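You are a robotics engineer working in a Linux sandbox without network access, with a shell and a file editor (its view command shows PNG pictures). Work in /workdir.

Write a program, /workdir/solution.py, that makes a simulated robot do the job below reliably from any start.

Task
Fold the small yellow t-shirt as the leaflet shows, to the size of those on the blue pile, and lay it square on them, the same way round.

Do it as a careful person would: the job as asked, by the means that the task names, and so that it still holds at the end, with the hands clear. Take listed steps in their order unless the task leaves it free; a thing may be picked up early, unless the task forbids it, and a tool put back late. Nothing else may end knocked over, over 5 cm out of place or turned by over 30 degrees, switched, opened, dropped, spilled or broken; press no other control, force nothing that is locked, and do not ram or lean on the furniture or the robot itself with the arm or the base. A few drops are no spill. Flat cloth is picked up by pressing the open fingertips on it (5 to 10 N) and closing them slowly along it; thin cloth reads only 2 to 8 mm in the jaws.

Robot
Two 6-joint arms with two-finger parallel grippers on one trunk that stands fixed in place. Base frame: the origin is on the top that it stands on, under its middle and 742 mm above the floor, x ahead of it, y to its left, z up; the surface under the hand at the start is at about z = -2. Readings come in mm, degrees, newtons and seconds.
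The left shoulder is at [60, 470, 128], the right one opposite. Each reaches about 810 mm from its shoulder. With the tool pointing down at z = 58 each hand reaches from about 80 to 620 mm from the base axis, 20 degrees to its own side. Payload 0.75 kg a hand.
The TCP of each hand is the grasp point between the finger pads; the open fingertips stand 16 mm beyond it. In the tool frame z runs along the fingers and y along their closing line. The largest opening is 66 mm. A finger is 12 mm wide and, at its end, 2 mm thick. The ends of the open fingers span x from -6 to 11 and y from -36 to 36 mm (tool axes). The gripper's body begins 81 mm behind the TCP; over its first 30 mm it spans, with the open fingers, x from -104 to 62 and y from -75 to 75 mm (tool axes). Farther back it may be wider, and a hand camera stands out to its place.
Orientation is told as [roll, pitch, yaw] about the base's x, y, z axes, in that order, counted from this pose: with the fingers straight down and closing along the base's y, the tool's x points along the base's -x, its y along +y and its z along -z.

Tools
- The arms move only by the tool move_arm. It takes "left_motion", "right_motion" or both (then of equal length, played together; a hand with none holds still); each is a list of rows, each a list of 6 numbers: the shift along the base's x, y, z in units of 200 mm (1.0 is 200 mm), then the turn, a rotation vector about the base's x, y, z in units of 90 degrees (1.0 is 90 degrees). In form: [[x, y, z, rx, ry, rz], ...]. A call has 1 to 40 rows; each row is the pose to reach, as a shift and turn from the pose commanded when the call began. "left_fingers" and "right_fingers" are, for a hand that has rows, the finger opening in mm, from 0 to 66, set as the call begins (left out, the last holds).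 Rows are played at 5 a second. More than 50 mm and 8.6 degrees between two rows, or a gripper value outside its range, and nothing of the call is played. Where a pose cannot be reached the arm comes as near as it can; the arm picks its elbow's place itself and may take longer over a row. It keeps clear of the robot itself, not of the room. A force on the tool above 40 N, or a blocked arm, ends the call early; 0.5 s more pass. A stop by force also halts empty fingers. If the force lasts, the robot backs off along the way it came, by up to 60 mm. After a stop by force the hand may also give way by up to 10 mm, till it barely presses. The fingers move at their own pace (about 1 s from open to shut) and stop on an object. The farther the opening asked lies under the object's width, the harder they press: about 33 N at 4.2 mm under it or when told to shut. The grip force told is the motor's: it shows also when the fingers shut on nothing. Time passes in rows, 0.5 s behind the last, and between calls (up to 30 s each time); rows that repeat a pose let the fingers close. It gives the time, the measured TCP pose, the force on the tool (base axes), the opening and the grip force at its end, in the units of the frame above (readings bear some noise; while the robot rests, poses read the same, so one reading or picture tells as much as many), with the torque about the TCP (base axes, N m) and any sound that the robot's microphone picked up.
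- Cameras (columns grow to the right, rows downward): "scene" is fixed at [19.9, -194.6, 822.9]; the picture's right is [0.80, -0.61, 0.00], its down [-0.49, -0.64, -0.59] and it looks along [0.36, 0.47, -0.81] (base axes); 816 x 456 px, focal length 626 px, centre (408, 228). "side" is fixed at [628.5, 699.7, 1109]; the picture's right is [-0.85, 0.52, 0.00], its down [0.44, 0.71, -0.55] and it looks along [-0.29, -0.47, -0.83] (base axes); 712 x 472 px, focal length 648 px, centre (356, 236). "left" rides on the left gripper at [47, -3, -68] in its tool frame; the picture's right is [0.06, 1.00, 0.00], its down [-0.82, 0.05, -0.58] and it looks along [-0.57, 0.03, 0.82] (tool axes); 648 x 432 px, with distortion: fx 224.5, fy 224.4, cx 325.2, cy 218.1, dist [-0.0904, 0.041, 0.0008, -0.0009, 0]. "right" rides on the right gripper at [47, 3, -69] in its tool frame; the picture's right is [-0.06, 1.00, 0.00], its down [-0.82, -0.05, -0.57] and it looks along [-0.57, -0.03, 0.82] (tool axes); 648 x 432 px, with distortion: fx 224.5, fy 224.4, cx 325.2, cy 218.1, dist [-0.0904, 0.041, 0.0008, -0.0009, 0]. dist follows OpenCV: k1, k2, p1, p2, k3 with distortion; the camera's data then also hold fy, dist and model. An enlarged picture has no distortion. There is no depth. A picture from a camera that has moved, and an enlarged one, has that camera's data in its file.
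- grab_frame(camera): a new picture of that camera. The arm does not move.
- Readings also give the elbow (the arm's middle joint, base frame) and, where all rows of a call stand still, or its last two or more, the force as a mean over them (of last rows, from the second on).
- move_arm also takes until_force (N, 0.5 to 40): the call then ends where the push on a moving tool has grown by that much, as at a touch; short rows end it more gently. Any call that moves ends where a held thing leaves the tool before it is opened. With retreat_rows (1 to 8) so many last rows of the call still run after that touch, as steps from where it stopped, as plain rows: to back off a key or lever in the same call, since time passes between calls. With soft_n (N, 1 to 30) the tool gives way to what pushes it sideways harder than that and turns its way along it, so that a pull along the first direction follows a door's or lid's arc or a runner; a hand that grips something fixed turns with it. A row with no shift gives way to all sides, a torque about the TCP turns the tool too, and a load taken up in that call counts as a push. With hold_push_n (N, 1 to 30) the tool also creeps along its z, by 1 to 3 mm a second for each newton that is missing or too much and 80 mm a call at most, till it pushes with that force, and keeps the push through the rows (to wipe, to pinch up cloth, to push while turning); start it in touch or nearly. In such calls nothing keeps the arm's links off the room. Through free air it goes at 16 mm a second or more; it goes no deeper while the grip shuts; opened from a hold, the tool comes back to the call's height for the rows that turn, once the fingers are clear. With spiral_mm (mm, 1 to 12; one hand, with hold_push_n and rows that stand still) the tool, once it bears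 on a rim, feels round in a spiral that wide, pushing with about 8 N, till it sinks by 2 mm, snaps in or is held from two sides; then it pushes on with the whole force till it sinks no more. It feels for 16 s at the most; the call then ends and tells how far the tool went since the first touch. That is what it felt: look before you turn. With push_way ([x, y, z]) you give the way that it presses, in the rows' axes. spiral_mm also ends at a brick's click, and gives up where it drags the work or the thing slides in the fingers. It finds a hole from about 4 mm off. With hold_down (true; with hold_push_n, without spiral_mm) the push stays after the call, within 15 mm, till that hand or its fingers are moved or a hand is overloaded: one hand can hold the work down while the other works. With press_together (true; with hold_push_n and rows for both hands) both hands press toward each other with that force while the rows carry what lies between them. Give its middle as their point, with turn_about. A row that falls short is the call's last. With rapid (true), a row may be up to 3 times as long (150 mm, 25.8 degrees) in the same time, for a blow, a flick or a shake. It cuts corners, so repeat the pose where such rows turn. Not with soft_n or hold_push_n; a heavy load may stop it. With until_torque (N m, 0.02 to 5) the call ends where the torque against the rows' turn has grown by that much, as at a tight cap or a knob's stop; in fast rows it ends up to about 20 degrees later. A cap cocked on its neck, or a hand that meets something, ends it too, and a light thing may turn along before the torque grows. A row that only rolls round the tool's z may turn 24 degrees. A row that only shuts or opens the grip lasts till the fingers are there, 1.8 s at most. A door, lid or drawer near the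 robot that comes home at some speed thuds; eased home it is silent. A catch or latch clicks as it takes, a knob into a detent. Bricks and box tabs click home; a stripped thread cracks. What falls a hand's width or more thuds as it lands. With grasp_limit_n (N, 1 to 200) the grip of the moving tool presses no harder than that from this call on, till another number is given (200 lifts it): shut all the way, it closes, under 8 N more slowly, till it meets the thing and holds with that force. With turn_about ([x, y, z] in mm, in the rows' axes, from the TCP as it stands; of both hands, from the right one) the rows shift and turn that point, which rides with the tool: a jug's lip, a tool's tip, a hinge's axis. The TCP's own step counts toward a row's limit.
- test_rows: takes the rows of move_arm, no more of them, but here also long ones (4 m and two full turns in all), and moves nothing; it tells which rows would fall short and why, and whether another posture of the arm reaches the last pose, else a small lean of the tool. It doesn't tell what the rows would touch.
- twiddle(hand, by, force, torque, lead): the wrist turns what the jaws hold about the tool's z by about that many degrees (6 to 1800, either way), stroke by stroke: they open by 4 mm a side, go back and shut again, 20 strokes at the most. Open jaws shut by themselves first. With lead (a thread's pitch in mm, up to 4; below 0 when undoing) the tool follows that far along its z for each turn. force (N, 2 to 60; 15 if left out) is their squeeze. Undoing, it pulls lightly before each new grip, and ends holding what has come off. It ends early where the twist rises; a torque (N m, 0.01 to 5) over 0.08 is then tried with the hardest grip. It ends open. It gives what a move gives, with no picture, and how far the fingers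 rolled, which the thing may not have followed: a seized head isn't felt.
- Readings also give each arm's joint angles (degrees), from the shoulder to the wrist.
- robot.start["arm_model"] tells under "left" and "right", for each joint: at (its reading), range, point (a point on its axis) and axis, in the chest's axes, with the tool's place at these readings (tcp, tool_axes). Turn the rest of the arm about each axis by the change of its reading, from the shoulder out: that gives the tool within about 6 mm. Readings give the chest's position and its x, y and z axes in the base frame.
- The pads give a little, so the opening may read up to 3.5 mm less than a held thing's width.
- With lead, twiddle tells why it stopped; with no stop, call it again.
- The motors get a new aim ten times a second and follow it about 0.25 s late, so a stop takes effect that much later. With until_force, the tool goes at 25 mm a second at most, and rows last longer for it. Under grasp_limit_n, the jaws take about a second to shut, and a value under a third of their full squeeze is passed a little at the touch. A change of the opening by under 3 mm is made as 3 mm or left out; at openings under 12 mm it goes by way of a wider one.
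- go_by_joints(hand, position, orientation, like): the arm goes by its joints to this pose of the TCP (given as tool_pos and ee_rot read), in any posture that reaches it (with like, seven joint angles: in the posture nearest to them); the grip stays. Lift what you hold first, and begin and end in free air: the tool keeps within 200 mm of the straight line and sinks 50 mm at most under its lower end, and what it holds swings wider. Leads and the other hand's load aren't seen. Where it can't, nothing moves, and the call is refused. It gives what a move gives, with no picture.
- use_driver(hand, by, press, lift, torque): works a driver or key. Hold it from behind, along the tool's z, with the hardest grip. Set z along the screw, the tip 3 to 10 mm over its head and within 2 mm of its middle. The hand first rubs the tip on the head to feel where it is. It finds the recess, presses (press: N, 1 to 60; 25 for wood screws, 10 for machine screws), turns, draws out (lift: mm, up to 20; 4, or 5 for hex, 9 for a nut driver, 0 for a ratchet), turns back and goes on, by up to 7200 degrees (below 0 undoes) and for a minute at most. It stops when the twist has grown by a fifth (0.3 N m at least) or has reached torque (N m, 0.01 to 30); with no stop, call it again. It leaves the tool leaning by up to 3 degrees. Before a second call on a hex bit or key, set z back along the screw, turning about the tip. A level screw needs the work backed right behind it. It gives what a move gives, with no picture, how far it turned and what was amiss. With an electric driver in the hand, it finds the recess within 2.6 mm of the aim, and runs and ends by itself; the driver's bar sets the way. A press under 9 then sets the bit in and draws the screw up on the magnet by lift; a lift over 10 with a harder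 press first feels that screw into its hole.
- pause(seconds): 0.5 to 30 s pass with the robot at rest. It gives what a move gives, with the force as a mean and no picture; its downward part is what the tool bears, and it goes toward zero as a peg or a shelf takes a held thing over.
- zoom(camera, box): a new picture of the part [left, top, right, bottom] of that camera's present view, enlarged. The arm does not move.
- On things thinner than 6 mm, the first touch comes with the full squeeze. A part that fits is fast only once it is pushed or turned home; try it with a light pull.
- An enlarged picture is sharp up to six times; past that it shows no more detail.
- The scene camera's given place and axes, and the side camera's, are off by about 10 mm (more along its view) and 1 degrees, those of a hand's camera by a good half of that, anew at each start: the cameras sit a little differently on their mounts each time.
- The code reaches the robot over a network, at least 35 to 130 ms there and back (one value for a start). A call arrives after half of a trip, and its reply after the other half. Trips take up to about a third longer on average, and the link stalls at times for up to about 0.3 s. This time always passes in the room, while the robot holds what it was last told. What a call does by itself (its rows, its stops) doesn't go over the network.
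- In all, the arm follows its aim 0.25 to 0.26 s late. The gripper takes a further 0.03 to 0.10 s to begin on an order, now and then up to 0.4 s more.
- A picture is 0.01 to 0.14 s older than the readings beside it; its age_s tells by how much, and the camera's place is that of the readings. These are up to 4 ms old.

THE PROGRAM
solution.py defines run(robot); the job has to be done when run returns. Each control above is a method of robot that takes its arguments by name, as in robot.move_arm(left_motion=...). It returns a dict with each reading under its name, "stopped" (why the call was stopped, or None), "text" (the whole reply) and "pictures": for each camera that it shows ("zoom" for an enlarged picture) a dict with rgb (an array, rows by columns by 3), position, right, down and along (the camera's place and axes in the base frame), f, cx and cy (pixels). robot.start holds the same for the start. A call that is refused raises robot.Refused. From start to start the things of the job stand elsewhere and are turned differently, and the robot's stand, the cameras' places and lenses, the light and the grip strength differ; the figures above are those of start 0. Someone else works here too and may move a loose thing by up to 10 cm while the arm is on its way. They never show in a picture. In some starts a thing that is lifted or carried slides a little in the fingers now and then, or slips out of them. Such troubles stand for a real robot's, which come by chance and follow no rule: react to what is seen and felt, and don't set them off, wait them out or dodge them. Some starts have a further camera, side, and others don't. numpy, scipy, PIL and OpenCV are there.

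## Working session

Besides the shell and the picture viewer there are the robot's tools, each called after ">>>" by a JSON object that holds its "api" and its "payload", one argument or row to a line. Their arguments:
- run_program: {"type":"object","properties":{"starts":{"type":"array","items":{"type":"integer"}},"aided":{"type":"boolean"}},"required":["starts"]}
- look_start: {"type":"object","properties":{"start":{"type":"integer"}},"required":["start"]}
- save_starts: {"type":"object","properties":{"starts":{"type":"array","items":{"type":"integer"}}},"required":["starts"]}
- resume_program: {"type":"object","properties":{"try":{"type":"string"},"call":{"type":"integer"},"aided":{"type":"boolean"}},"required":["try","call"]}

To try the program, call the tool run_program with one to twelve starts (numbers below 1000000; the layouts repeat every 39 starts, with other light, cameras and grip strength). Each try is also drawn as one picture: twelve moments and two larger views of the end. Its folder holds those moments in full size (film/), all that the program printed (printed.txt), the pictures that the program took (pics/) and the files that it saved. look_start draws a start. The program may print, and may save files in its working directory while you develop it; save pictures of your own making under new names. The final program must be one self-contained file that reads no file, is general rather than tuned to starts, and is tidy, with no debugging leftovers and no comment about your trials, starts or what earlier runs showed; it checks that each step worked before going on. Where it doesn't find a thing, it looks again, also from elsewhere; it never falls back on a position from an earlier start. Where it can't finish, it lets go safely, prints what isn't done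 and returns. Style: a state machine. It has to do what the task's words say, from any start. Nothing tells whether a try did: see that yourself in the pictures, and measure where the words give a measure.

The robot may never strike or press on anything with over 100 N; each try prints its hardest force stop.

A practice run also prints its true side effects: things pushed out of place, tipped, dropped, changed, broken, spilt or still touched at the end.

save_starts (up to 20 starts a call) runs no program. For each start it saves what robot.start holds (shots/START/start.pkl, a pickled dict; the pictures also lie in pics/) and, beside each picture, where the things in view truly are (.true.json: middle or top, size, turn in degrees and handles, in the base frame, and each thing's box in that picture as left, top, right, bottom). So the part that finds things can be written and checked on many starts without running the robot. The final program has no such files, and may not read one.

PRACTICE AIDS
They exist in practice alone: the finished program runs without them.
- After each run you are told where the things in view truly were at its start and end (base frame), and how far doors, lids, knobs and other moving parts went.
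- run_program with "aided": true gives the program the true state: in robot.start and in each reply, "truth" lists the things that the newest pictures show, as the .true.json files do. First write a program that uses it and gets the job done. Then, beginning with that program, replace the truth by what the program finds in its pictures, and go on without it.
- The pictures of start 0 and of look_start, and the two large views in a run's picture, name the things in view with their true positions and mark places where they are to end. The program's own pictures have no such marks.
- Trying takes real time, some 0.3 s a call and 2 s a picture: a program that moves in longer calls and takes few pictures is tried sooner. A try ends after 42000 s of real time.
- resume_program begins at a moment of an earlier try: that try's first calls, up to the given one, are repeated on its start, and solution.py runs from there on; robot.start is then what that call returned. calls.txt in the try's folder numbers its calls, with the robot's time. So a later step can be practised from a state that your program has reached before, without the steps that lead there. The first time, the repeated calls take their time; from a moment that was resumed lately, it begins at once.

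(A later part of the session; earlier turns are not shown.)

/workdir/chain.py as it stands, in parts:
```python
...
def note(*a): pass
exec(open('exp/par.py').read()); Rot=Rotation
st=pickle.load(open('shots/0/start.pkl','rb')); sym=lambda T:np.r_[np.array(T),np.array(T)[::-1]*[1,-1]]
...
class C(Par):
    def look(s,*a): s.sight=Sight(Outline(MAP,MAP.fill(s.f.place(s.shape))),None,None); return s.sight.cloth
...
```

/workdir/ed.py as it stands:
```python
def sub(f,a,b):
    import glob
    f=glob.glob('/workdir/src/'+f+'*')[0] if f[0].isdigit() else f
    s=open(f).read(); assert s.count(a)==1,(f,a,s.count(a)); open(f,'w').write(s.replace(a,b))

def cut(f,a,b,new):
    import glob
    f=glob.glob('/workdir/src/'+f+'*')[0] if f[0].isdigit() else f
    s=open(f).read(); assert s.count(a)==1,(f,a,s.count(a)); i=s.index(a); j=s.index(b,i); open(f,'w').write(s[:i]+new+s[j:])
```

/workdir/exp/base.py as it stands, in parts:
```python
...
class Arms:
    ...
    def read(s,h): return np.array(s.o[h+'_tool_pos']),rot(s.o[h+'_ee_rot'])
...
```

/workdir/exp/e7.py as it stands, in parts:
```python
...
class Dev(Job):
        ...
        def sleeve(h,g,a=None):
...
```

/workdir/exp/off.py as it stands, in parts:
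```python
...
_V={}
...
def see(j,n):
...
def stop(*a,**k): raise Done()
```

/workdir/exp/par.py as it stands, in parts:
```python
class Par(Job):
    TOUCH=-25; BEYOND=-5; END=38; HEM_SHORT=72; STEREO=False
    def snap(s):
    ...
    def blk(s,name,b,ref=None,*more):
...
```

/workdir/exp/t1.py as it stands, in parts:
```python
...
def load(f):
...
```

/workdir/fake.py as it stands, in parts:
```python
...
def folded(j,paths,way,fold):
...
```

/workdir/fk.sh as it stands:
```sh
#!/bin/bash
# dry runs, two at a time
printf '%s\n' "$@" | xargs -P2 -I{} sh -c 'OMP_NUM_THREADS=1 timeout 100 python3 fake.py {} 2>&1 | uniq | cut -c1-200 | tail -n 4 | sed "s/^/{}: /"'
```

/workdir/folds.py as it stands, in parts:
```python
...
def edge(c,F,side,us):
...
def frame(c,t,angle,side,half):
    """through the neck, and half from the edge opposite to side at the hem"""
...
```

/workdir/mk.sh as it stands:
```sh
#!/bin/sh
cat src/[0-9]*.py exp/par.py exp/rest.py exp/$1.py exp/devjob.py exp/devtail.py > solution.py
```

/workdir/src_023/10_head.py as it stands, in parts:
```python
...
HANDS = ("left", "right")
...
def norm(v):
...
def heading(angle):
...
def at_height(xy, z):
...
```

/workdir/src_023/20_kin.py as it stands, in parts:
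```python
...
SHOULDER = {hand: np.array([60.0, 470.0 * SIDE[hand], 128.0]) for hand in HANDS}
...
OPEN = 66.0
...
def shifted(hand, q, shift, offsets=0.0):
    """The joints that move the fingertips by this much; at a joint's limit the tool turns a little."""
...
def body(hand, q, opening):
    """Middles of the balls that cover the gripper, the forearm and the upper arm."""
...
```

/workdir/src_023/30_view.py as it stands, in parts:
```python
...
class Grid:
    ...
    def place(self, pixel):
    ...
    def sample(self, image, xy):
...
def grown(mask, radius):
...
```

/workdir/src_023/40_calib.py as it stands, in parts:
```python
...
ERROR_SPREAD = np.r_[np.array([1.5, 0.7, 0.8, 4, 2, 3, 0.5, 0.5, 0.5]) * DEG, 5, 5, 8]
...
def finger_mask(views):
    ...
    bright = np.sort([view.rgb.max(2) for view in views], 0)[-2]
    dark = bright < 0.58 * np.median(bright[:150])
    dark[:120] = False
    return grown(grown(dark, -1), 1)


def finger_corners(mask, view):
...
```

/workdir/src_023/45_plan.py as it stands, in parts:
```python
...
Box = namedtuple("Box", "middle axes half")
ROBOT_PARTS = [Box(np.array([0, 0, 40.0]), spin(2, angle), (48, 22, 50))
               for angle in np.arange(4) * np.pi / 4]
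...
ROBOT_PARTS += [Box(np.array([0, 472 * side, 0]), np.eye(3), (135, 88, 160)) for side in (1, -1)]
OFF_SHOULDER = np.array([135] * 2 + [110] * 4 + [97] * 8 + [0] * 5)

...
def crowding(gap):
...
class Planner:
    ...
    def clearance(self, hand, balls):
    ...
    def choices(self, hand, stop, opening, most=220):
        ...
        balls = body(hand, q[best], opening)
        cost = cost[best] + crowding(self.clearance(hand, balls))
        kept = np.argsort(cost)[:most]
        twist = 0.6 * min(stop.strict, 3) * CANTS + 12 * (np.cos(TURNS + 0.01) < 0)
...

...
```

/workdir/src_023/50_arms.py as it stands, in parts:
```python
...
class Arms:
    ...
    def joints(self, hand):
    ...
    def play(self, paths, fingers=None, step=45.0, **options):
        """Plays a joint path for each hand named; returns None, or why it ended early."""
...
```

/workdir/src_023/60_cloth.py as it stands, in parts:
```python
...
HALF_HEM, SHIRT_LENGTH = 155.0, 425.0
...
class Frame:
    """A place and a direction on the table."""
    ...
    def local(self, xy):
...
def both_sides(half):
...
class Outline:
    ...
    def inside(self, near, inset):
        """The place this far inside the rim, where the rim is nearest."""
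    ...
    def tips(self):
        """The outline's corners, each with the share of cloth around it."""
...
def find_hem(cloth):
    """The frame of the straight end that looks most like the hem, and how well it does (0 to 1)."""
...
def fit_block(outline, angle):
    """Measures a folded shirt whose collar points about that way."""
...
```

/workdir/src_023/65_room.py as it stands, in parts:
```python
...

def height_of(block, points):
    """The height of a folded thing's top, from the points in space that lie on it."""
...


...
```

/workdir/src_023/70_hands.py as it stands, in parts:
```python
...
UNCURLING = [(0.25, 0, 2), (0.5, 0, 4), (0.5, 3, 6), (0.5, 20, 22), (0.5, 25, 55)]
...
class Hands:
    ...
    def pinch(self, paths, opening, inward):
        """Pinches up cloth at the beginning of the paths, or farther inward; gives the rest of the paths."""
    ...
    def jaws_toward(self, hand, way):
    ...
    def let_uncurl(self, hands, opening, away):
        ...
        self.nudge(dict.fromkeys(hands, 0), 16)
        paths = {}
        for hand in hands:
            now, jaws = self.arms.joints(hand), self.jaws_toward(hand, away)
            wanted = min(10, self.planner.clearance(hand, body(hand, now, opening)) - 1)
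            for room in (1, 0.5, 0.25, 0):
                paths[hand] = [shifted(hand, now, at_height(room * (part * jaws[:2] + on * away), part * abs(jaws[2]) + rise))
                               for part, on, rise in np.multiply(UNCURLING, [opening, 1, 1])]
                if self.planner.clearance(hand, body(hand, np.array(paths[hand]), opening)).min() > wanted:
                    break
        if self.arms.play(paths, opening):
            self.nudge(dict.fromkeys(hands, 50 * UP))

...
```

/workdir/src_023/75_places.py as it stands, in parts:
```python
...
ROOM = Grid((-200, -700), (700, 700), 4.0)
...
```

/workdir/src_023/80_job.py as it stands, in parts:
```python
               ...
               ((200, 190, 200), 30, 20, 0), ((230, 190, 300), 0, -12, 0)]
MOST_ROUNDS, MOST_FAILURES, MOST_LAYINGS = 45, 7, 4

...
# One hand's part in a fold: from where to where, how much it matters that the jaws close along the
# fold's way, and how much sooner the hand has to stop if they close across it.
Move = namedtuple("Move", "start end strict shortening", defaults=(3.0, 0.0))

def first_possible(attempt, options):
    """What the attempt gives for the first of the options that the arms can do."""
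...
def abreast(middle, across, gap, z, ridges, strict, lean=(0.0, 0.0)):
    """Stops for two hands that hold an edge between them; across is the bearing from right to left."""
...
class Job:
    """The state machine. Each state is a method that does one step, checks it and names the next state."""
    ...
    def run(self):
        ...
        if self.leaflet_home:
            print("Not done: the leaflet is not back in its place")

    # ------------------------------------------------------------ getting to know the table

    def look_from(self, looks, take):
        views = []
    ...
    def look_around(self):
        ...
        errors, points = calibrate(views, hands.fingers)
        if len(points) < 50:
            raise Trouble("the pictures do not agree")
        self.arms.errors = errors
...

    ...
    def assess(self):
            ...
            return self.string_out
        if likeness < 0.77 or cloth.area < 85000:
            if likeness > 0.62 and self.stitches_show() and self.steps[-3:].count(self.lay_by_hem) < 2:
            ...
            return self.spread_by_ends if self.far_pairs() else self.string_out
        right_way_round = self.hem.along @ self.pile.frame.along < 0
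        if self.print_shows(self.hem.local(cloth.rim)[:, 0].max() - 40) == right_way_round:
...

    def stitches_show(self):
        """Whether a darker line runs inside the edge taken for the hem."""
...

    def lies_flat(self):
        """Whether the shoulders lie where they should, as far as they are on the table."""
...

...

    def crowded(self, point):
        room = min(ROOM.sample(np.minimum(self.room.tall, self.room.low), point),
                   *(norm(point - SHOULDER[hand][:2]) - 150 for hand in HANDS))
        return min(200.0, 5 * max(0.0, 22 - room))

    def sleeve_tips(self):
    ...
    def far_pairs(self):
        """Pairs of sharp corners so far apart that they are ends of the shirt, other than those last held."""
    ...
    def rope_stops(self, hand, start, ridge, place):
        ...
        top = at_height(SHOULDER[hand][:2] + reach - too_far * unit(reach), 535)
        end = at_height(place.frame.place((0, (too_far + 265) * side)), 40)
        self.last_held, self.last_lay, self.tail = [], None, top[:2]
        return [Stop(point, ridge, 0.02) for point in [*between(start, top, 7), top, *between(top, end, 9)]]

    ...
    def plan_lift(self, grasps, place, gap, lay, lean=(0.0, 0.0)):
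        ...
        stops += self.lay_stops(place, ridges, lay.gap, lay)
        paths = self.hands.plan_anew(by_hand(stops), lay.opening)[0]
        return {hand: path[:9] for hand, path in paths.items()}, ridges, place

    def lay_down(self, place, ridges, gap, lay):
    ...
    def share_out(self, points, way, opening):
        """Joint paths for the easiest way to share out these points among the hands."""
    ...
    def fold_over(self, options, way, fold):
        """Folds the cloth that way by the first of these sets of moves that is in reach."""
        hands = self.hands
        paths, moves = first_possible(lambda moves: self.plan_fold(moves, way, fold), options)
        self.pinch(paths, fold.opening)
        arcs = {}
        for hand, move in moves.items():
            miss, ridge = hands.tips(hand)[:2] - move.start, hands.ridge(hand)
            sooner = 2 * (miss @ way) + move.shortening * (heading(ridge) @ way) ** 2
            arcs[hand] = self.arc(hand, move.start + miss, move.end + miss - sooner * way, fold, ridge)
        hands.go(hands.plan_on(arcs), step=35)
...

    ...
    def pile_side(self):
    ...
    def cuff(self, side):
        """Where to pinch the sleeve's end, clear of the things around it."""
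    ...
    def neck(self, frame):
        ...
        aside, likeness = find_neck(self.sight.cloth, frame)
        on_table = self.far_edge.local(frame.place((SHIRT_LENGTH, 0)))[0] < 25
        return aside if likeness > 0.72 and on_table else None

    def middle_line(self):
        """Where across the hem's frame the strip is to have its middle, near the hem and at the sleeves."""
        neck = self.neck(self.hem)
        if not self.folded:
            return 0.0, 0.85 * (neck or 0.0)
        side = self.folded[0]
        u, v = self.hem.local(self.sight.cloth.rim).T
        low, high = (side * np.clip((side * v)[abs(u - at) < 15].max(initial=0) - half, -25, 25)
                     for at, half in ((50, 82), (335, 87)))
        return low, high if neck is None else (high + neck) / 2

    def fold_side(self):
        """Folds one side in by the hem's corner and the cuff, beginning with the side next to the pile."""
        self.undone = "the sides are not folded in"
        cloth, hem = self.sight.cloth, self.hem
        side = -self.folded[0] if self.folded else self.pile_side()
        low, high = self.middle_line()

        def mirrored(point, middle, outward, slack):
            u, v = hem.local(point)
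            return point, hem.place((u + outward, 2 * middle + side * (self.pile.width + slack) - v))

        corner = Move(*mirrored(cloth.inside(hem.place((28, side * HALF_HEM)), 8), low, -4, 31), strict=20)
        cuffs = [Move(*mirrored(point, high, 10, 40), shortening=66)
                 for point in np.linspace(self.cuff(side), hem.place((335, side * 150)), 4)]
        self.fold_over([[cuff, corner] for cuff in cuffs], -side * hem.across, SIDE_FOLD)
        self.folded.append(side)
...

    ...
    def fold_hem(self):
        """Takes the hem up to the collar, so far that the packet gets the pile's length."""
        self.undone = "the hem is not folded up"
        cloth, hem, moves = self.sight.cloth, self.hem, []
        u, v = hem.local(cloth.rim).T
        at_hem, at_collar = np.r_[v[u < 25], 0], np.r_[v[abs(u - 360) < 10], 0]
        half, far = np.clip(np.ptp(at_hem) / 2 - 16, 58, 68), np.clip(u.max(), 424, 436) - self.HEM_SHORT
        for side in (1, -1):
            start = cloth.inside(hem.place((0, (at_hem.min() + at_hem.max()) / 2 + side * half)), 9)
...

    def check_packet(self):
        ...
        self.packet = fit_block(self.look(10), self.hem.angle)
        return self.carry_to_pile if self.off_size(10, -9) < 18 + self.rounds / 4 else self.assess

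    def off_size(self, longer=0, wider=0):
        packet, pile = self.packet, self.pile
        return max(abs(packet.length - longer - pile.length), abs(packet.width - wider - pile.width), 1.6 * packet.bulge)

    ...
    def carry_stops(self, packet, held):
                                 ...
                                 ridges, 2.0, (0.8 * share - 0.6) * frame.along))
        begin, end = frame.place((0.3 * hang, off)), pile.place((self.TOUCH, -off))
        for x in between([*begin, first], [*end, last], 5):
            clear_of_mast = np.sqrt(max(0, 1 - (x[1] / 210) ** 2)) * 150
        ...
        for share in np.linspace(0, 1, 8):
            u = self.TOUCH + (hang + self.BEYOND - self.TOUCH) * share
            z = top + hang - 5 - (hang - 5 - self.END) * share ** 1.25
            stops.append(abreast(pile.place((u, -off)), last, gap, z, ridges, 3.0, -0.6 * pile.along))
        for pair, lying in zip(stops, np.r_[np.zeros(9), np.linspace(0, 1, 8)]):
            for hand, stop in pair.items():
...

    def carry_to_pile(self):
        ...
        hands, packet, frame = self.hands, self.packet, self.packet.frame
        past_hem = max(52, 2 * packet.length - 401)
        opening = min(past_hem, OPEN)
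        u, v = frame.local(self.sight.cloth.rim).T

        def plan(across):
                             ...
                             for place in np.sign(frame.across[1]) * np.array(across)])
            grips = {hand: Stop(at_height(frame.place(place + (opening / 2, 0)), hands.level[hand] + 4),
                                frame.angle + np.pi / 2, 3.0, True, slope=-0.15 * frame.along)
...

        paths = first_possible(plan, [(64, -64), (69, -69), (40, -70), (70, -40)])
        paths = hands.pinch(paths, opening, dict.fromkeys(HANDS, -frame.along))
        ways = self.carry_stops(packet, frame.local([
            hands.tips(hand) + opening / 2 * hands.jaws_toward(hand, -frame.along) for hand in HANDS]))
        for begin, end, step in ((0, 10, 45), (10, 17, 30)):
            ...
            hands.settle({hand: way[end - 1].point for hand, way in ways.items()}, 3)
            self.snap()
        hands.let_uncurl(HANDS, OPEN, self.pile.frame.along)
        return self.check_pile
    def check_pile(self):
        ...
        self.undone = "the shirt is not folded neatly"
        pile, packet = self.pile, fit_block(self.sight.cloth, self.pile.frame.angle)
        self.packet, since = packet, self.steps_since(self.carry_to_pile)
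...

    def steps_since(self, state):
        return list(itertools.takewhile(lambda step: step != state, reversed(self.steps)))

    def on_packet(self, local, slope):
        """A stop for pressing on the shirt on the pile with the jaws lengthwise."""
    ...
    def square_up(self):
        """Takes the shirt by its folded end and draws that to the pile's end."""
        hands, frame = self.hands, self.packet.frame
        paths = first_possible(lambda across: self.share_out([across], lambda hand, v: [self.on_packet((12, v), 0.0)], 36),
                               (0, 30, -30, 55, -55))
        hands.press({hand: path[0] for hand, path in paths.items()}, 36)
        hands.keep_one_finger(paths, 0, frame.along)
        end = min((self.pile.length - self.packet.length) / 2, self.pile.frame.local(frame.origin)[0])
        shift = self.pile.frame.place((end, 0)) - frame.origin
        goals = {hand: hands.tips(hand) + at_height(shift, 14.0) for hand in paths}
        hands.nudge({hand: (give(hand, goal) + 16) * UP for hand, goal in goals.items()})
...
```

View /workdir/v/a.png

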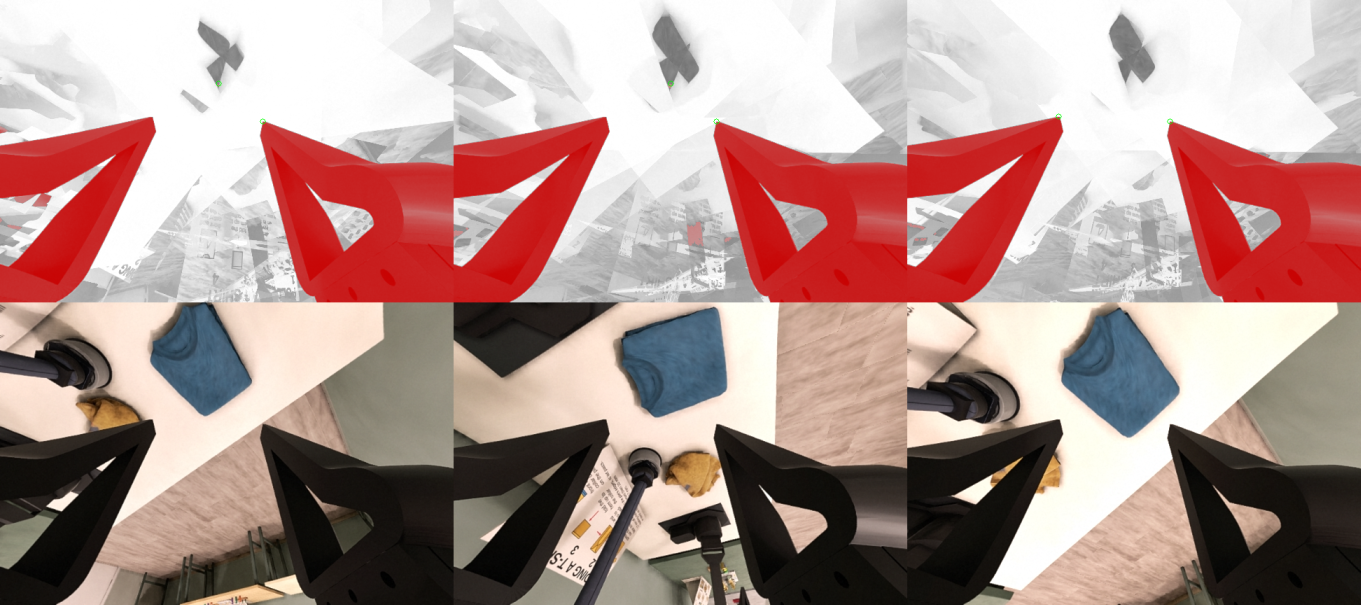

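```bash
cd /workdir && cat > /tmp/e.py <<'E'
from ed import sub,cut
sub('40','''    dark = bright < 0.58 * np.median(bright[:150])
    dark[:120] = False
    return grown(grown(dark, -1), 1)
''','''    dark = bright < 0.58 * np.median(bright[:150])
    dark[:140] = False
    labels = ndimage.label(grown(grown(dark, -1), 1))[0]
    return (labels > 0) & (np.bincount(labels.ravel())[labels] > 8000)
''')
sub('80','''        if len(points) < 50:
''','''        if len(points) < 50 or max(abs(errors[hand] / ERROR_SPREAD).max() for hand in HANDS) > 8:
''')
sub('45','(48, 22, 50)','(57, 24, 50)')
sub('45','[135] * 2 + [110] * 4 + [97] * 8','[147] * 2 + [122] * 4 + [109] * 8')
sub('45','''        cost = cost[best] + crowding(self.clearance(hand, balls))
''','''        gap = self.clearance(hand, balls)
        cost = cost[best] + crowding(gap) + 100 * stop.level * (gap < -2)
''')
sub('70','''        paths = {}
        for hand in hands:
            now, jaws = self.arms.joints(hand), self.jaws_toward(hand, away)
            wanted = min(10, self.planner.clearance(hand, body(hand, now, opening)) - 1)
            for room in (1, 0.5, 0.25, 0):
                paths[hand] = [shifted(hand, now, at_height(room * (part * jaws[:2] + on * away), part * abs(jaws[2]) + rise))
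                               for part, on, rise in np.multiply(UNCURLING, [opening, 1, 1])]
                if self.planner.clearance(hand, body(hand, np.array(paths[hand]), opening)).min() > wanted:
                    break
        if self.arms.play(paths, opening):
''','''        paths, widths = {}, {}
        for hand in hands:
            now, jaws = self.arms.joints(hand), self.jaws_toward(hand, away)
            wanted = min(6, self.planner.clearance(hand, body(hand, now, 32)) - 1)
            for widths[hand], room in ((opening, 1), (32, 1), (32, 0.5), (32, 0.25), (32, 0)):
                paths[hand] = [shifted(hand, now, at_height(room * (part * jaws[:2] + on * away), part * abs(jaws[2]) + rise))
                               for part, on, rise in np.multiply(UNCURLING, [widths[hand], 1, 1])]
                if self.planner.clearance(hand, body(hand, np.array(paths[hand]), widths[hand])).min() > wanted:
                    break
        if self.arms.play(paths, widths):
''')
# rope
sub('80','''        end = at_height(place.frame.place((0, (too_far + 265) * side)), 40)
''','''        end = at_height(min((place.frame.place((0, v * side)) for v in np.linspace(too_far + 265, 200, 12)),
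                            key=lambda point: self.crowded(point, 50) // 50), 40)
''')
sub('80','''    def crowded(self, point):
        room = min(ROOM.sample(np.minimum(self.room.tall, self.room.low), point),
                   *(norm(point - SHOULDER[hand][:2]) - 150 for hand in HANDS))
        return min(200.0, 5 * max(0.0, 22 - room))
''','''    def crowded(self, point, wanted=22):
        room = min(ROOM.sample(np.minimum(self.room.tall, self.room.low), point),
                   *(norm(point - SHOULDER[hand][:2]) - 150 for hand in HANDS))
        return min(200.0, 5 * max(0.0, wanted - room))
''')
# side folds
sub('80','''# fold's way, and how much sooner the hand has to stop if they close across it.
Move = namedtuple("Move", "start end strict shortening", defaults=(3.0, 0.0))''','''# fold's way, and whether it takes a sleeve.
Move = namedtuple("Move", "start end strict sleeve", defaults=(3.0, False))''')
sub('80','''        """Folds the cloth that way by the first of these sets of moves that is in reach."""
''','''        """Folds the cloth that way by the first of these sets of moves that is in reach.

        A sleeve comes farther with an outstretched arm and with a thick pinch, so the hand then stops sooner.
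        """
''')
sub('80','''            sooner = 2 * (miss @ way) + move.shortening * (heading(ridge) @ way) ** 2
''','''            reach, thickness = norm(move.start - SHOULDER[hand][:2]), min(self.arms.opening(hand), 5)
            sooner = 2 * (miss @ way) + move.sleeve * (0.13 * (reach - 450) + 9 * (thickness - 3))
''')
cut('80','''    def middle_line(self):''','''        self.fold_over([[cuff, corner]''','''    def middle_line(self):
        """Where across the hem's frame the strip is to have its middle, near the hem and at the sleeves."""
        if not self.folded:
            return 0.0, self.neck(self.hem) or 0.0
        side = self.folded[0]
        u, v = self.hem.local(self.sight.cloth.rim).T
        return [side * np.clip((side * v)[abs(u - at) < 15].max(initial=0) - self.pile.width / 2 + less, -25, 25)
                for at, less in ((50, 6), (335, 3))]

    def fold_side(self):
        """Folds one side in by the hem's corner and the cuff, beginning with the side next to the pile."""
        self.undone = "the sides are not folded in"
        cloth, hem = self.sight.cloth, self.hem
        side = -self.folded[0] if self.folded else self.pile_side()
        low, high = self.middle_line()

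        def over(point, middle, upward, share):
            u, v = hem.local(point)
            return point, hem.place((u + upward, middle + side * share * self.pile.width - (v - middle) / 2))

        corner = Move(*over(cloth.inside(hem.place((28, side * HALF_HEM)), 8), low, -4, 0.76 + 0.04 * hem.along[0]), strict=20)
        cuffs = [Move(*over(point, high, 10, 0.63), sleeve=True)
                 for point in np.linspace(self.cuff(side), hem.place((335, side * 150)), 4)]
''')
sub('80','''        on_table = self.far_edge.local(frame.place((SHIRT_LENGTH, 0)))[0] < 25
        return aside if likeness > 0.72 and on_table else None
''','''        return aside if likeness > 0.72 and self.overhang() < 25 else None

    def overhang(self):
        """How far the collar reaches beyond the table's edge."""
        return self.far_edge.local(self.hem.place((SHIRT_LENGTH, 0)))[0]
''')
sub('80','''        half, far = np.clip(np.ptp(at_hem) / 2 - 16, 58, 68), np.clip(u.max(), 424, 436) - self.HEM_SHORT
''','''        half, slip = np.clip(np.ptp(at_hem) / 2 - 16, 58, 68), 25 * (self.overhang() < 0)
        far = np.clip(u.max(), 424, 436) + 368 - slip - 2 * self.pile.length
''')
sub('80','''so far that the packet gets the pile's length."""''','''so far that the packet gets the pile's length.

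        The shirt slips toward the lifted hem, unless its collar hangs over the table's edge.
        """''')
sub('80','''self.off_size(10, -9) < 18 + self.rounds / 4 else self.assess''','''self.off_size(13, -9) < 17 + self.rounds / 6 else self.assess''')
sub('80','''        packet, pile = self.packet, self.pile
        return max(''','''        packet, pile = self.packet, with_rim(self.pile)
        return max(''')
sub('65','''def height_of(''','''def with_rim(pile):
    """The pile with the rounded rim that lies around its top."""
    return pile._replace(frame=Frame(pile.frame.place((-2.5, 0)), pile.frame.angle), length=pile.length + 5, width=pile.width + 5)


def height_of(''')
sub('80','''        pile, packet = self.pile, fit_block(''','''        pile, packet = with_rim(self.pile), fit_block(''')
sub('80','''        begin, end = frame.place((0.3 * hang, off)), pile.place((self.TOUCH, -off))
''','''        touch, lie = np.array([-21, 7 * np.sign(pile.local((0, 0))[1]) - off]), np.array([hang, -off])
        begin, end = frame.place((0.3 * hang, off)), pile.place(touch)
''')
sub('80','''            u = self.TOUCH + (hang + self.BEYOND - self.TOUCH) * share
            z = top + hang - 5 - (hang - 5 - self.END) * share ** 1.25
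            stops.append(abreast(pile.place((u, -off)), last, gap, z, ridges, 3.0, -0.6 * pile.along))
''','''            z = top + hang - 5 - (hang - 43) * share ** 1.25
            stops.append(abreast(pile.place(touch + share * (lie - touch)), last, gap, z, ridges, 3.0, -0.6 * pile.along))
''')
sub('80','''        past_hem = max(52, 2 * packet.length - 401)
        opening = min(past_hem, OPEN)
''','''        past_hem = np.clip(2 * packet.length - 390, OPEN, 95)
''')
sub('80','(opening / 2, 0)), hands.level','(OPEN / 2, 0)), hands.level')
sub('80','''                                   opening)[0]

        paths = first_possible(plan, [(64''','''                                   OPEN)[0]

        paths = first_possible(plan, [(64''')
sub('80','hands.pinch(paths, opening, dict.fromkeys(HANDS, -frame.along))','hands.pinch(paths, OPEN, dict.fromkeys(HANDS, -frame.along))')
sub('80','hands.tips(hand) + opening / 2 * hands.jaws_toward','hands.tips(hand) + OPEN / 2 * hands.jaws_toward')
sub('80','''            self.snap()
''','')
sub('80','''        hands, frame = self.hands, self.packet.frame
        paths = first_possible(lambda across: self.share_out([across], lambda hand, v: [self.on_packet((12, v), 0.0)], 36),
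                               (0, 30, -30, 55, -55))
''','''        hands, frame, pile = self.hands, self.packet.frame, with_rim(self.pile)
        short = pile.frame.local(frame.origin)[0]
        paths = first_possible(
            lambda across: self.share_out([across], lambda hand, v: [self.on_packet((max(12, 14 - short), v), 0.0)], 36),
            (0, 30, -30, 55, -55))
''')
sub('80','''        end = min((self.pile.length - self.packet.length) / 2, self.pile.frame.local(frame.origin)[0])
        shift = self.pile.frame.place((end, 0)) - frame.origin
''','''        shift = pile.frame.place((min((pile.length - self.packet.length) / 2, short), 0)) - frame.origin
''')
E
PYTHONPATH=. python3 /tmp/e.py; python3 om.py 023 7 260 1404/218-280 1414/195-260 1420/197-280 1438/196-290 1413/148-310 1435/195-300
```

```text
(no output)
```

View /workdir/v/a.png

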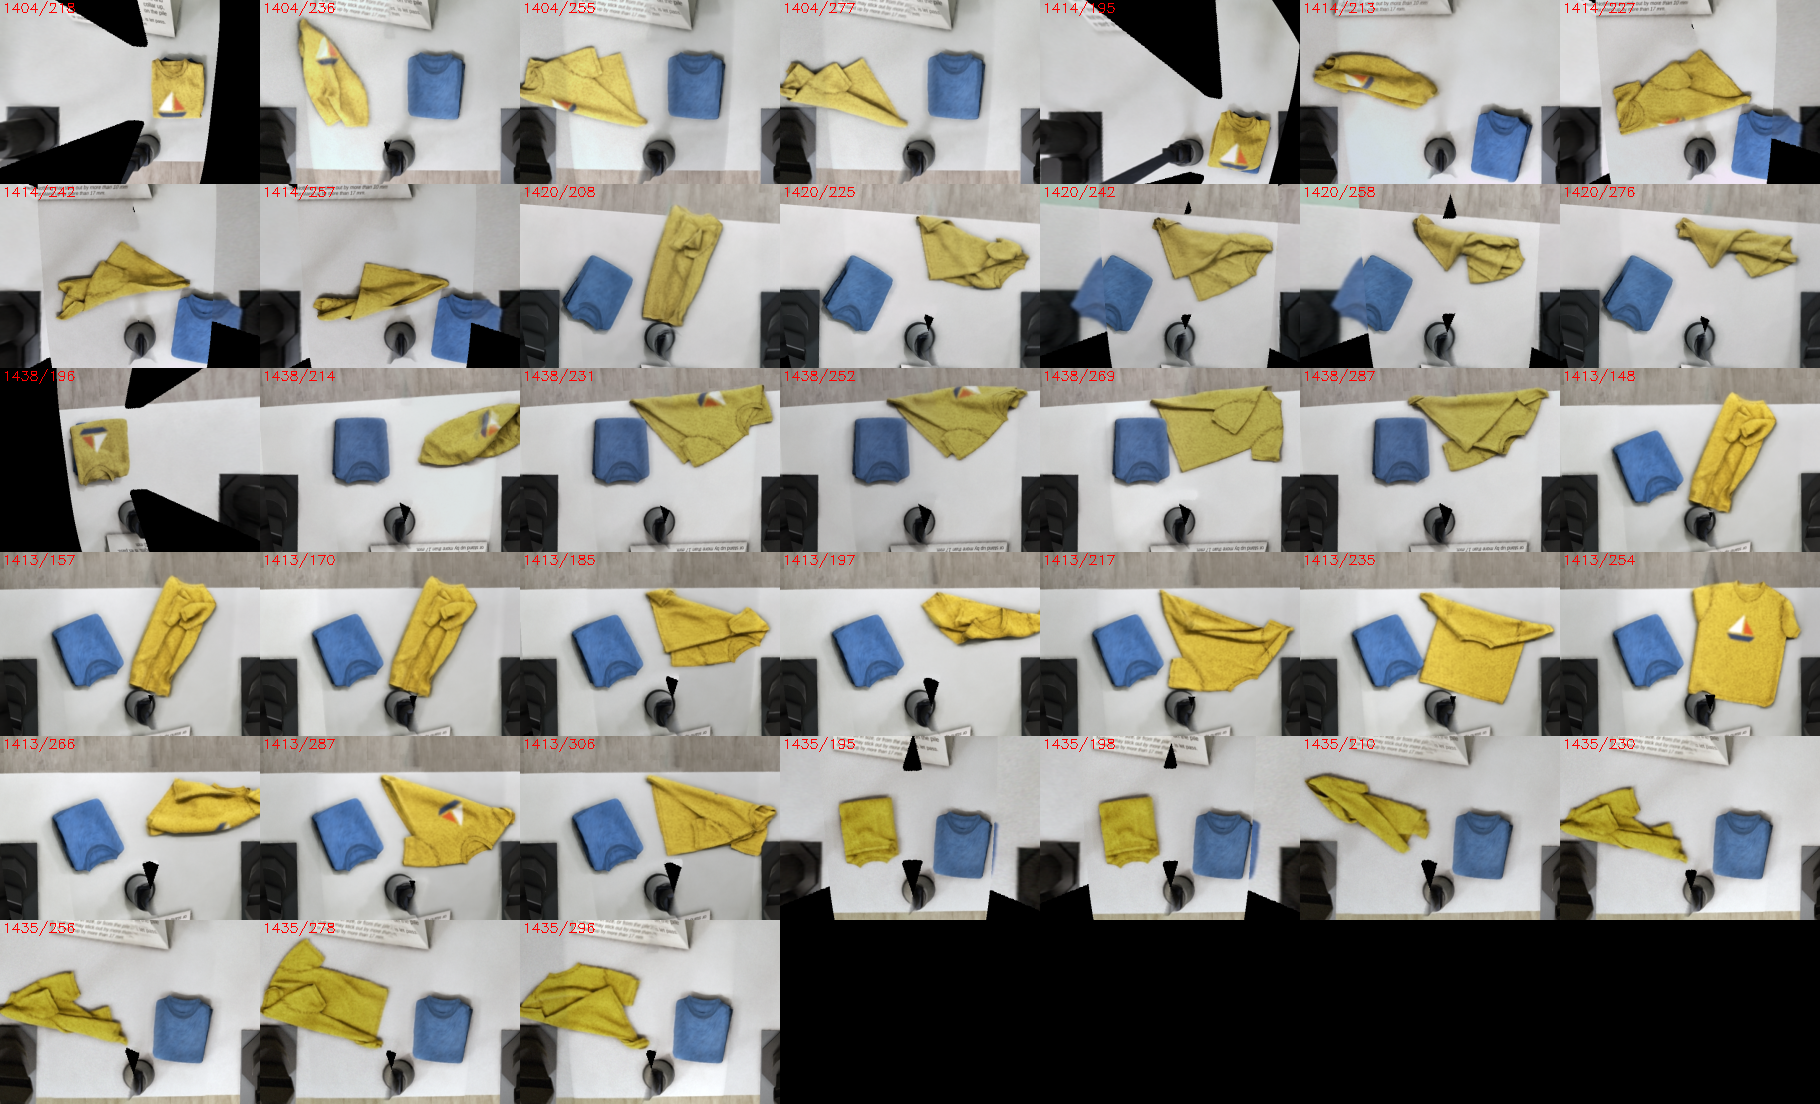

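```bash
cd /workdir && cat > exp/h5.py <<'E'
exec(open('/workdir/exp/off.py').read()); R=[]
for run in sys.argv[2:]:
  for d in sorted(glob.glob(f'runs/{run}_*')):
    if not os.path.exists(d+'/cal.pkl'): continue
    class j: dir=d
    prev=''
    for l in open(d+'/notes.txt'):
        if l[0]=='#': n=int(l.split()[0][1:])
        if l.startswith('ROUND'):
            try: c=see(j,n)
            except Exception as e: continue
            t=j.truth; h,k=find_hem(c); j.hem=h
            if t:
              C=np.array(t['own_corners'])[:,:2]; ok=h and min(norm(h.place(both_sides((0,150))[::s])-C[:2]).max() for s in(1,-1))
              R.append(dict(d=d,n=n,area=c.area,k=k,ok=ok,st=h and Job.stitches_show(j),prev=prev,next=l.split()[-1],C=C,mask=np.packbits(c.mask),h=h and (h.origin,h.angle),neck=t['neck']))
            prev=l.split()[-1]
    _V.clear()
pickle.dump(R,open(sys.argv[1],'wb'))
E
(OMP_NUM_THREADS=1 python3 exp/h5.py /tmp/h1.pkl 017 018 019 020 & OMP_NUM_THREADS=1 python3 exp/h5.py /tmp/h2.pkl 021 022 023; wait); python3 - <<'E'
import pickle
R=pickle.load(open('/tmp/h1.pkl','rb'))+pickle.load(open('/tmp/h2.pkl','rb')); print(len(R))
for r in sorted(R,key=lambda r:r['k']):
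    if r['k']>.3 and (r['k']<.85 or r['area']<85000 or r['ok']>45): print(r['d'][5:8],r['d'][-4:],r['n'],'%.2f %3dk'%(r['k'],r['area']/1e3),'HEM' if r['ok']<45 else '---',int(r['ok']),'st' if r['st'] else '',r['prev'][:3],r['next'][:3])
E
```

```text
376
021 1338 73 0.30  97k --- 485  spr spr
020 1287 47 0.32  75k --- 186  str spr
020 1299 69 0.32  98k --- 146  spr spr
022 1376 85 0.33  67k --- 289  spr spr
023 1426 249 0.33  45k --- 307  tur spr
020 1295 223 0.34  89k --- 149  spr spr
020 1295 197 0.38  89k --- 352  spr spr
023 1420 225 0.38  59k --- 331  spr spr
020 1295 67 0.38  88k --- 148  spr spr
020 1295 119 0.38  88k --- 148  spr spr
020 1310 86 0.39 101k --- 144  spr spr
020 1306 65 0.40  91k --- 334  spr spr
020 1295 301 0.40  90k --- 148  spr spr
022 1395 84 0.40  95k --- 483  spr spr
022 1377 73 0.41  92k --- 469 st spr spr
023 1420 77 0.41  92k --- 339  spr spr
021 1347 90 0.42  84k --- 115  spr spr
020 1295 93 0.42  88k --- 350  spr spr
021 1337 123 0.43  48k --- 301  spr str
020 1295 249 0.43  89k --- 148  spr spr
022 1370 91 0.43  92k --- 441  spr spr
023 1414 79 0.43  99k --- 443  spr spr
021 1326 162 0.43  90k --- 131  spr spr
020 1295 275 0.44  90k --- 147  spr spr
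021 1346 85 0.44  94k --- 482  spr spr
020 1295 145 0.44  88k --- 148  spr spr
020 1291 81 0.45  93k --- 454  spr spr
023 1412 122 0.45  98k --- 157  spr spr
022 1372 85 0.45  87k --- 342  spr spr
022 1366 85 0.46  86k --- 336  spr spr
021 1333 85 0.46  81k --- 244 st spr spr
020 1295 171 0.47  88k --- 148  spr spr
023 1412 303 0.48  51k --- 220 st str fin
023 1412 205 0.48  92k --- 327  spr spr
021 1328 169 0.49  53k --- 339  spr spr
023 1404 68 0.50  93k --- 136  spr spr
021 1350 84 0.51 100k --- 460  spr spr
023 1420 242 0.54  65k --- 111  spr spr
023 1435 296 0.54  82k --- 218  spr fin
023 1413 185 0.55  70k --- 73  spr str
020 1320 132 0.56 108k --- 474 st spr spr
022 1382 98 0.56  90k --- 303  spr spr
023 1404 277 0.58  56k HEM 30  spr fin
021 1326 70 0.58  95k --- 141  spr spr
023 1404 255 0.59  76k HEM 44  spr spr
022 1388 86 0.59 107k --- 449  spr spr
021 1337 105 0.60  54k HEM 13  spr spr
023 1438 231 0.61  78k --- 48  spr spr
023 1414 242 0.61  54k HEM 17 st spr spr
023 1435 256 0.62  57k --- 415  spr spr
023 1435 230 0.63  57k --- 420  spr spr
023 1430 236 0.63  37k --- 216  fol fin
023 1428 86 0.64  95k --- 141  spr spr
023 1438 252 0.64  69k --- 50  spr spr
023 1414 257 0.66  47k HEM 17 st spr fin
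023 1413 306 0.66  78k HEM 32  spr fin
023 1414 227 0.67  79k --- 61  spr spr
022 1377 53 0.67  72k --- 141  str spr
021 1326 113 0.68  61k HEM 26 st spr spr
021 1337 87 0.69  79k --- 47  spr spr
020 1306 48 0.72  75k --- 142  str spr
023 1435 278 0.73 100k --- 460  spr spr
020 1299 50 0.74  64k --- 164  str spr
021 1326 53 0.76  70k --- 176  str spr
021 1332 94 0.76 125k HEM 40  lay spr
023 1438 269 0.76  98k HEM 38  spr spr
021 1326 134 0.78  57k --- 274  spr str
023 1422 282 0.81  80k HEM 39  spr lay
020 1288 186 0.82 134k HEM 20 st lay fol
021 1342 175 0.83  39k --- 226 st str str
021 1326 90 0.83  83k HEM 32 st spr spr
021 1332 145 0.85 135k HEM 20  lay fol
023 1435 198 0.93  43k --- 232  fol str
021 1333 201 0.95  37k --- 263  fol str
```

```bash
cd /workdir && cat > /tmp/e.py <<'E'
from ed import sub,cut
cut('80','''        if likeness < 0.77 or cloth.area < 85000:''','''        right_way_round =''','''        if cloth.area < 85000 and likeness > 0.55 and self.steps[-1] == self.spread_by_ends and not self.failures:
            return self.lay_by_hem
        if cloth.area < 85000 or likeness < 0.75:
            tried = self.steps_since(self.string_out, self.turn_over, self.fold_side).count(self.spread_by_ends)
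            return self.spread_by_ends if self.far_pairs() and tried < 3 else self.string_out
''')
cut('80','''    def stitches_show(self):''','''    def lies_flat''','')
sub('80','''    def steps_since(self, state):
        return list(itertools.takewhile(lambda step: step != state, reversed(self.steps)))

''','')
sub('80','''            print("Not done: the leaflet is not back in its place")
''','''            print("Not done: the leaflet is not back in its place")

    def steps_since(self, *states):
        return list(itertools.takewhile(lambda step: step not in states, reversed(self.steps)))
''')
sub('80','45, 7, 4','55, 7, 4')
sub('exp/par.py','TOUCH=-25; BEYOND=-5; END=38; HEM_SHORT=72; ','')
E
PYTHONPATH=. python3 /tmp/e.py; cat > exp/e14.py <<'E'
class Dev(Par):
    CAP=600
    def assess(s):
        if s.arms.reply['time']>s.CAP: s.look(); return s.finish
        return Par.assess(s)
    def check_pile(s):
        n=Par.check_pile(s); t=s.arms.reply['time']
        if n in(s.finish,s.take_off): return s.take_off if t<s.CAP-110 else s.finish
        return n
E
sed -i 's/j.out+=. .+. ..join(.\[.+. ..join(.%d\/%d\/%d.*$/pass/' chain.py; grep -n "pass$" chain.py; ./mk.sh e14; OMP_NUM_THREADS=1 timeout 550 python3 chain.py all | sort -n
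```

```text
3:def note(*a): pass
8:    class Refused(Exception): pass
27:    def look_at_pile(s): pass
47:        pass
0 6s 4.5 r0,l0 >(470 138 191) r60,l0 >(449 146 175) r74,l89 >(499 134 175)
1 7s 0.4 r-15,l0 >(488 -8 181) r59,l0 >(464 86 166) r-89,l75 >(514 86 167)
2 6s 0.7 l0,r0 >(69 24 -18) r0,l29 >(70 -12 -13) l-89,r-89 >(11 8 -13)
3 6s 1.7 r0,l0 >(471 131 195) r60,l0 >(444 150 178) r-89,l-89 >(526 151 178)
4 6s 1.1 r29,l0 >(496 31 182) r74,l0 >(452 101 170) r-89,l-89 >(510 102 172)
5 7s 0.4 r14,l0 >(489 43 179) r74,l0 >(452 84 170) r89,l89 >(517 85 168)
6 6s 0.4 r0,l0 >(492 6 182) r59,l0 >(464 130 173) r-89,l-89 >(515 123 171)
7 6s 2.2 r14,l0 >(459 159 197) r59,l0 >(438 178 181) r75,l-89 >(507 181 182)
8 6s 3.6 r0,l0 >(464 177 202) r59,l0 >(426 193 183) r-89,l-89 >(515 198 183)
9 6s 1.8 r29,l-14 >(69 -35 -23) r0,l60 l75,r-89 >(7 54 -24)
10 6s 0.4 r29,l0 >(495 16 178) r59,l0 >(467 98 174) r74,l89 >(505 102 173)
11 6s 0.2 l-29,r0 >(487 -25 181) r45,l0 >(478 98 167) r75,l-89 >(501 98 167)
12 6s 1.1 r29,l0 >(492 15 179) r59,l0 >(454 85 168) r-89,l-89 >(516 85 169)
13 6s 1.5 r-15,l0 >(495 30 182) r59,l0 r89,l89 >(529 30 181)
14 6s 0.4 r14,l0 >(476 39 184) r75,l0 >(458 77 171) r-89,l-89 >(510 90 169)
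15 6s 1.5 r-15,l0 >(476 112 192) r59,l0 >(449 129 176) r89,l89 >(517 133 175)
16 6s 0.7 l0,r0 >(78 9 -8) r0,l30 >(72 -8 -11) l89,r89 >(12 -7 -13)
17 6s 0.7 l0,r-14 >(63 18 0) r0,l30 >(66 -1 -1) l75,r-89 >(16 -13 0)
18 6s 1.0 r-30,l0 >(493 26 182) r74,l0 >(459 105 175) r74,l89 >(521 108 177)
19 6s 0.2 l-15,r0 >(493 -23 178) r60,l0 >(469 98 169) r-89,l-89 >(512 95 170)
20 6s 0.4 r14,l0 >(500 0 181) r59,l0 >(442 70 164) r-89,l-74 >(512 69 164)
21 6s 0.4 r0,l0 >(496 15 180) r60,l0 >(447 70 165) r-89,l-74 >(516 73 166)
22 6s 0.8 r15,l0 >(488 69 179) r74,l0 >(447 87 164) r89,l89 >(500 73 166)
23 6s 0.4 r14,l0 >(484 -22 176) r74,l0 >(460 98 167) r-89,l75 >(513 92 166)
25 6s 0.8 r15,l0 >(483 21 180) r59,l0 >(466 78 169) r89,l74 >(516 77 169)
26 6s 1.1 r29,l0 >(501 21 181) r59,l0 >(448 55 168) r-89,l-74 >(517 56 169)
27 6s 1.2 r-15,l0 >(487 54 181) r74,l0 >(452 97 170) r-89,l-89 >(502 94 168)
28 6s 0.8 r30,l0 >(484 65 186) r59,l0 >(459 103 171) r89,l89 >(506 108 171)
29 6s 0.8 l0,r-15 >(68 -20 -10) r0,l45 l-89,r-89 >(13 -12 -9)
30 6s 1.0 l-15,r0 >(491 -10 182) r45,l0 >(474 72 167) r-89,l-89 >(511 73 168)
31 6s 5.3 r29,l0 >(463 173 196) r59,l0 >(436 171 183) r74,l89 >(503 180 185)
32 6s 1.1 r29,l0 >(488 1 176) r59,l0 >(464 122 168) r89,l74 >(507 95 168)
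33 6s 0.4 r14,l0 >(495 -28 182) r44,l0 >(449 47 160) r-89,l-89 >(507 42 159)
34 6s 1.8 l0,r0 >(62 -30 -20) r0,l59 >(72 -44 -15) l75,r-89 >(6 -19 -9)
35 6s 0.8 r-15,l0 >(498 25 181) r59,l0 >(449 94 172) r89,l89 >(516 91 169)
36 6s 0.4 r0,l0 >(485 74 184) r74,l0 >(453 94 168) r-89,l-89 >(511 97 168)
37 6s 0.7 l0,r0 >(89 28 -21) r0,l-14 >(62 -19 -15) l-89,r-89 >(21 4 -13)
38 6s 1.0 r-14,l0 >(497 41 183) r60,l0 >(448 74 168) r-89,l-74 >(519 80 170)
```

```bash
cd /workdir && ./fk.sh 0 2 8 24; cp -r src src_024
```

```text
2: Not done: the shirt is not folded to the pile's size
2: 2 2 time 629
0: Not done: the shirt is not folded to the pile's size
0: 0 0 time 620
8: Not done: the shirt is not folded to the pile's size
8: 8 8 time 627
24: Not done: the shirt is not folded to the pile's size
24: 24 24 time 671
```

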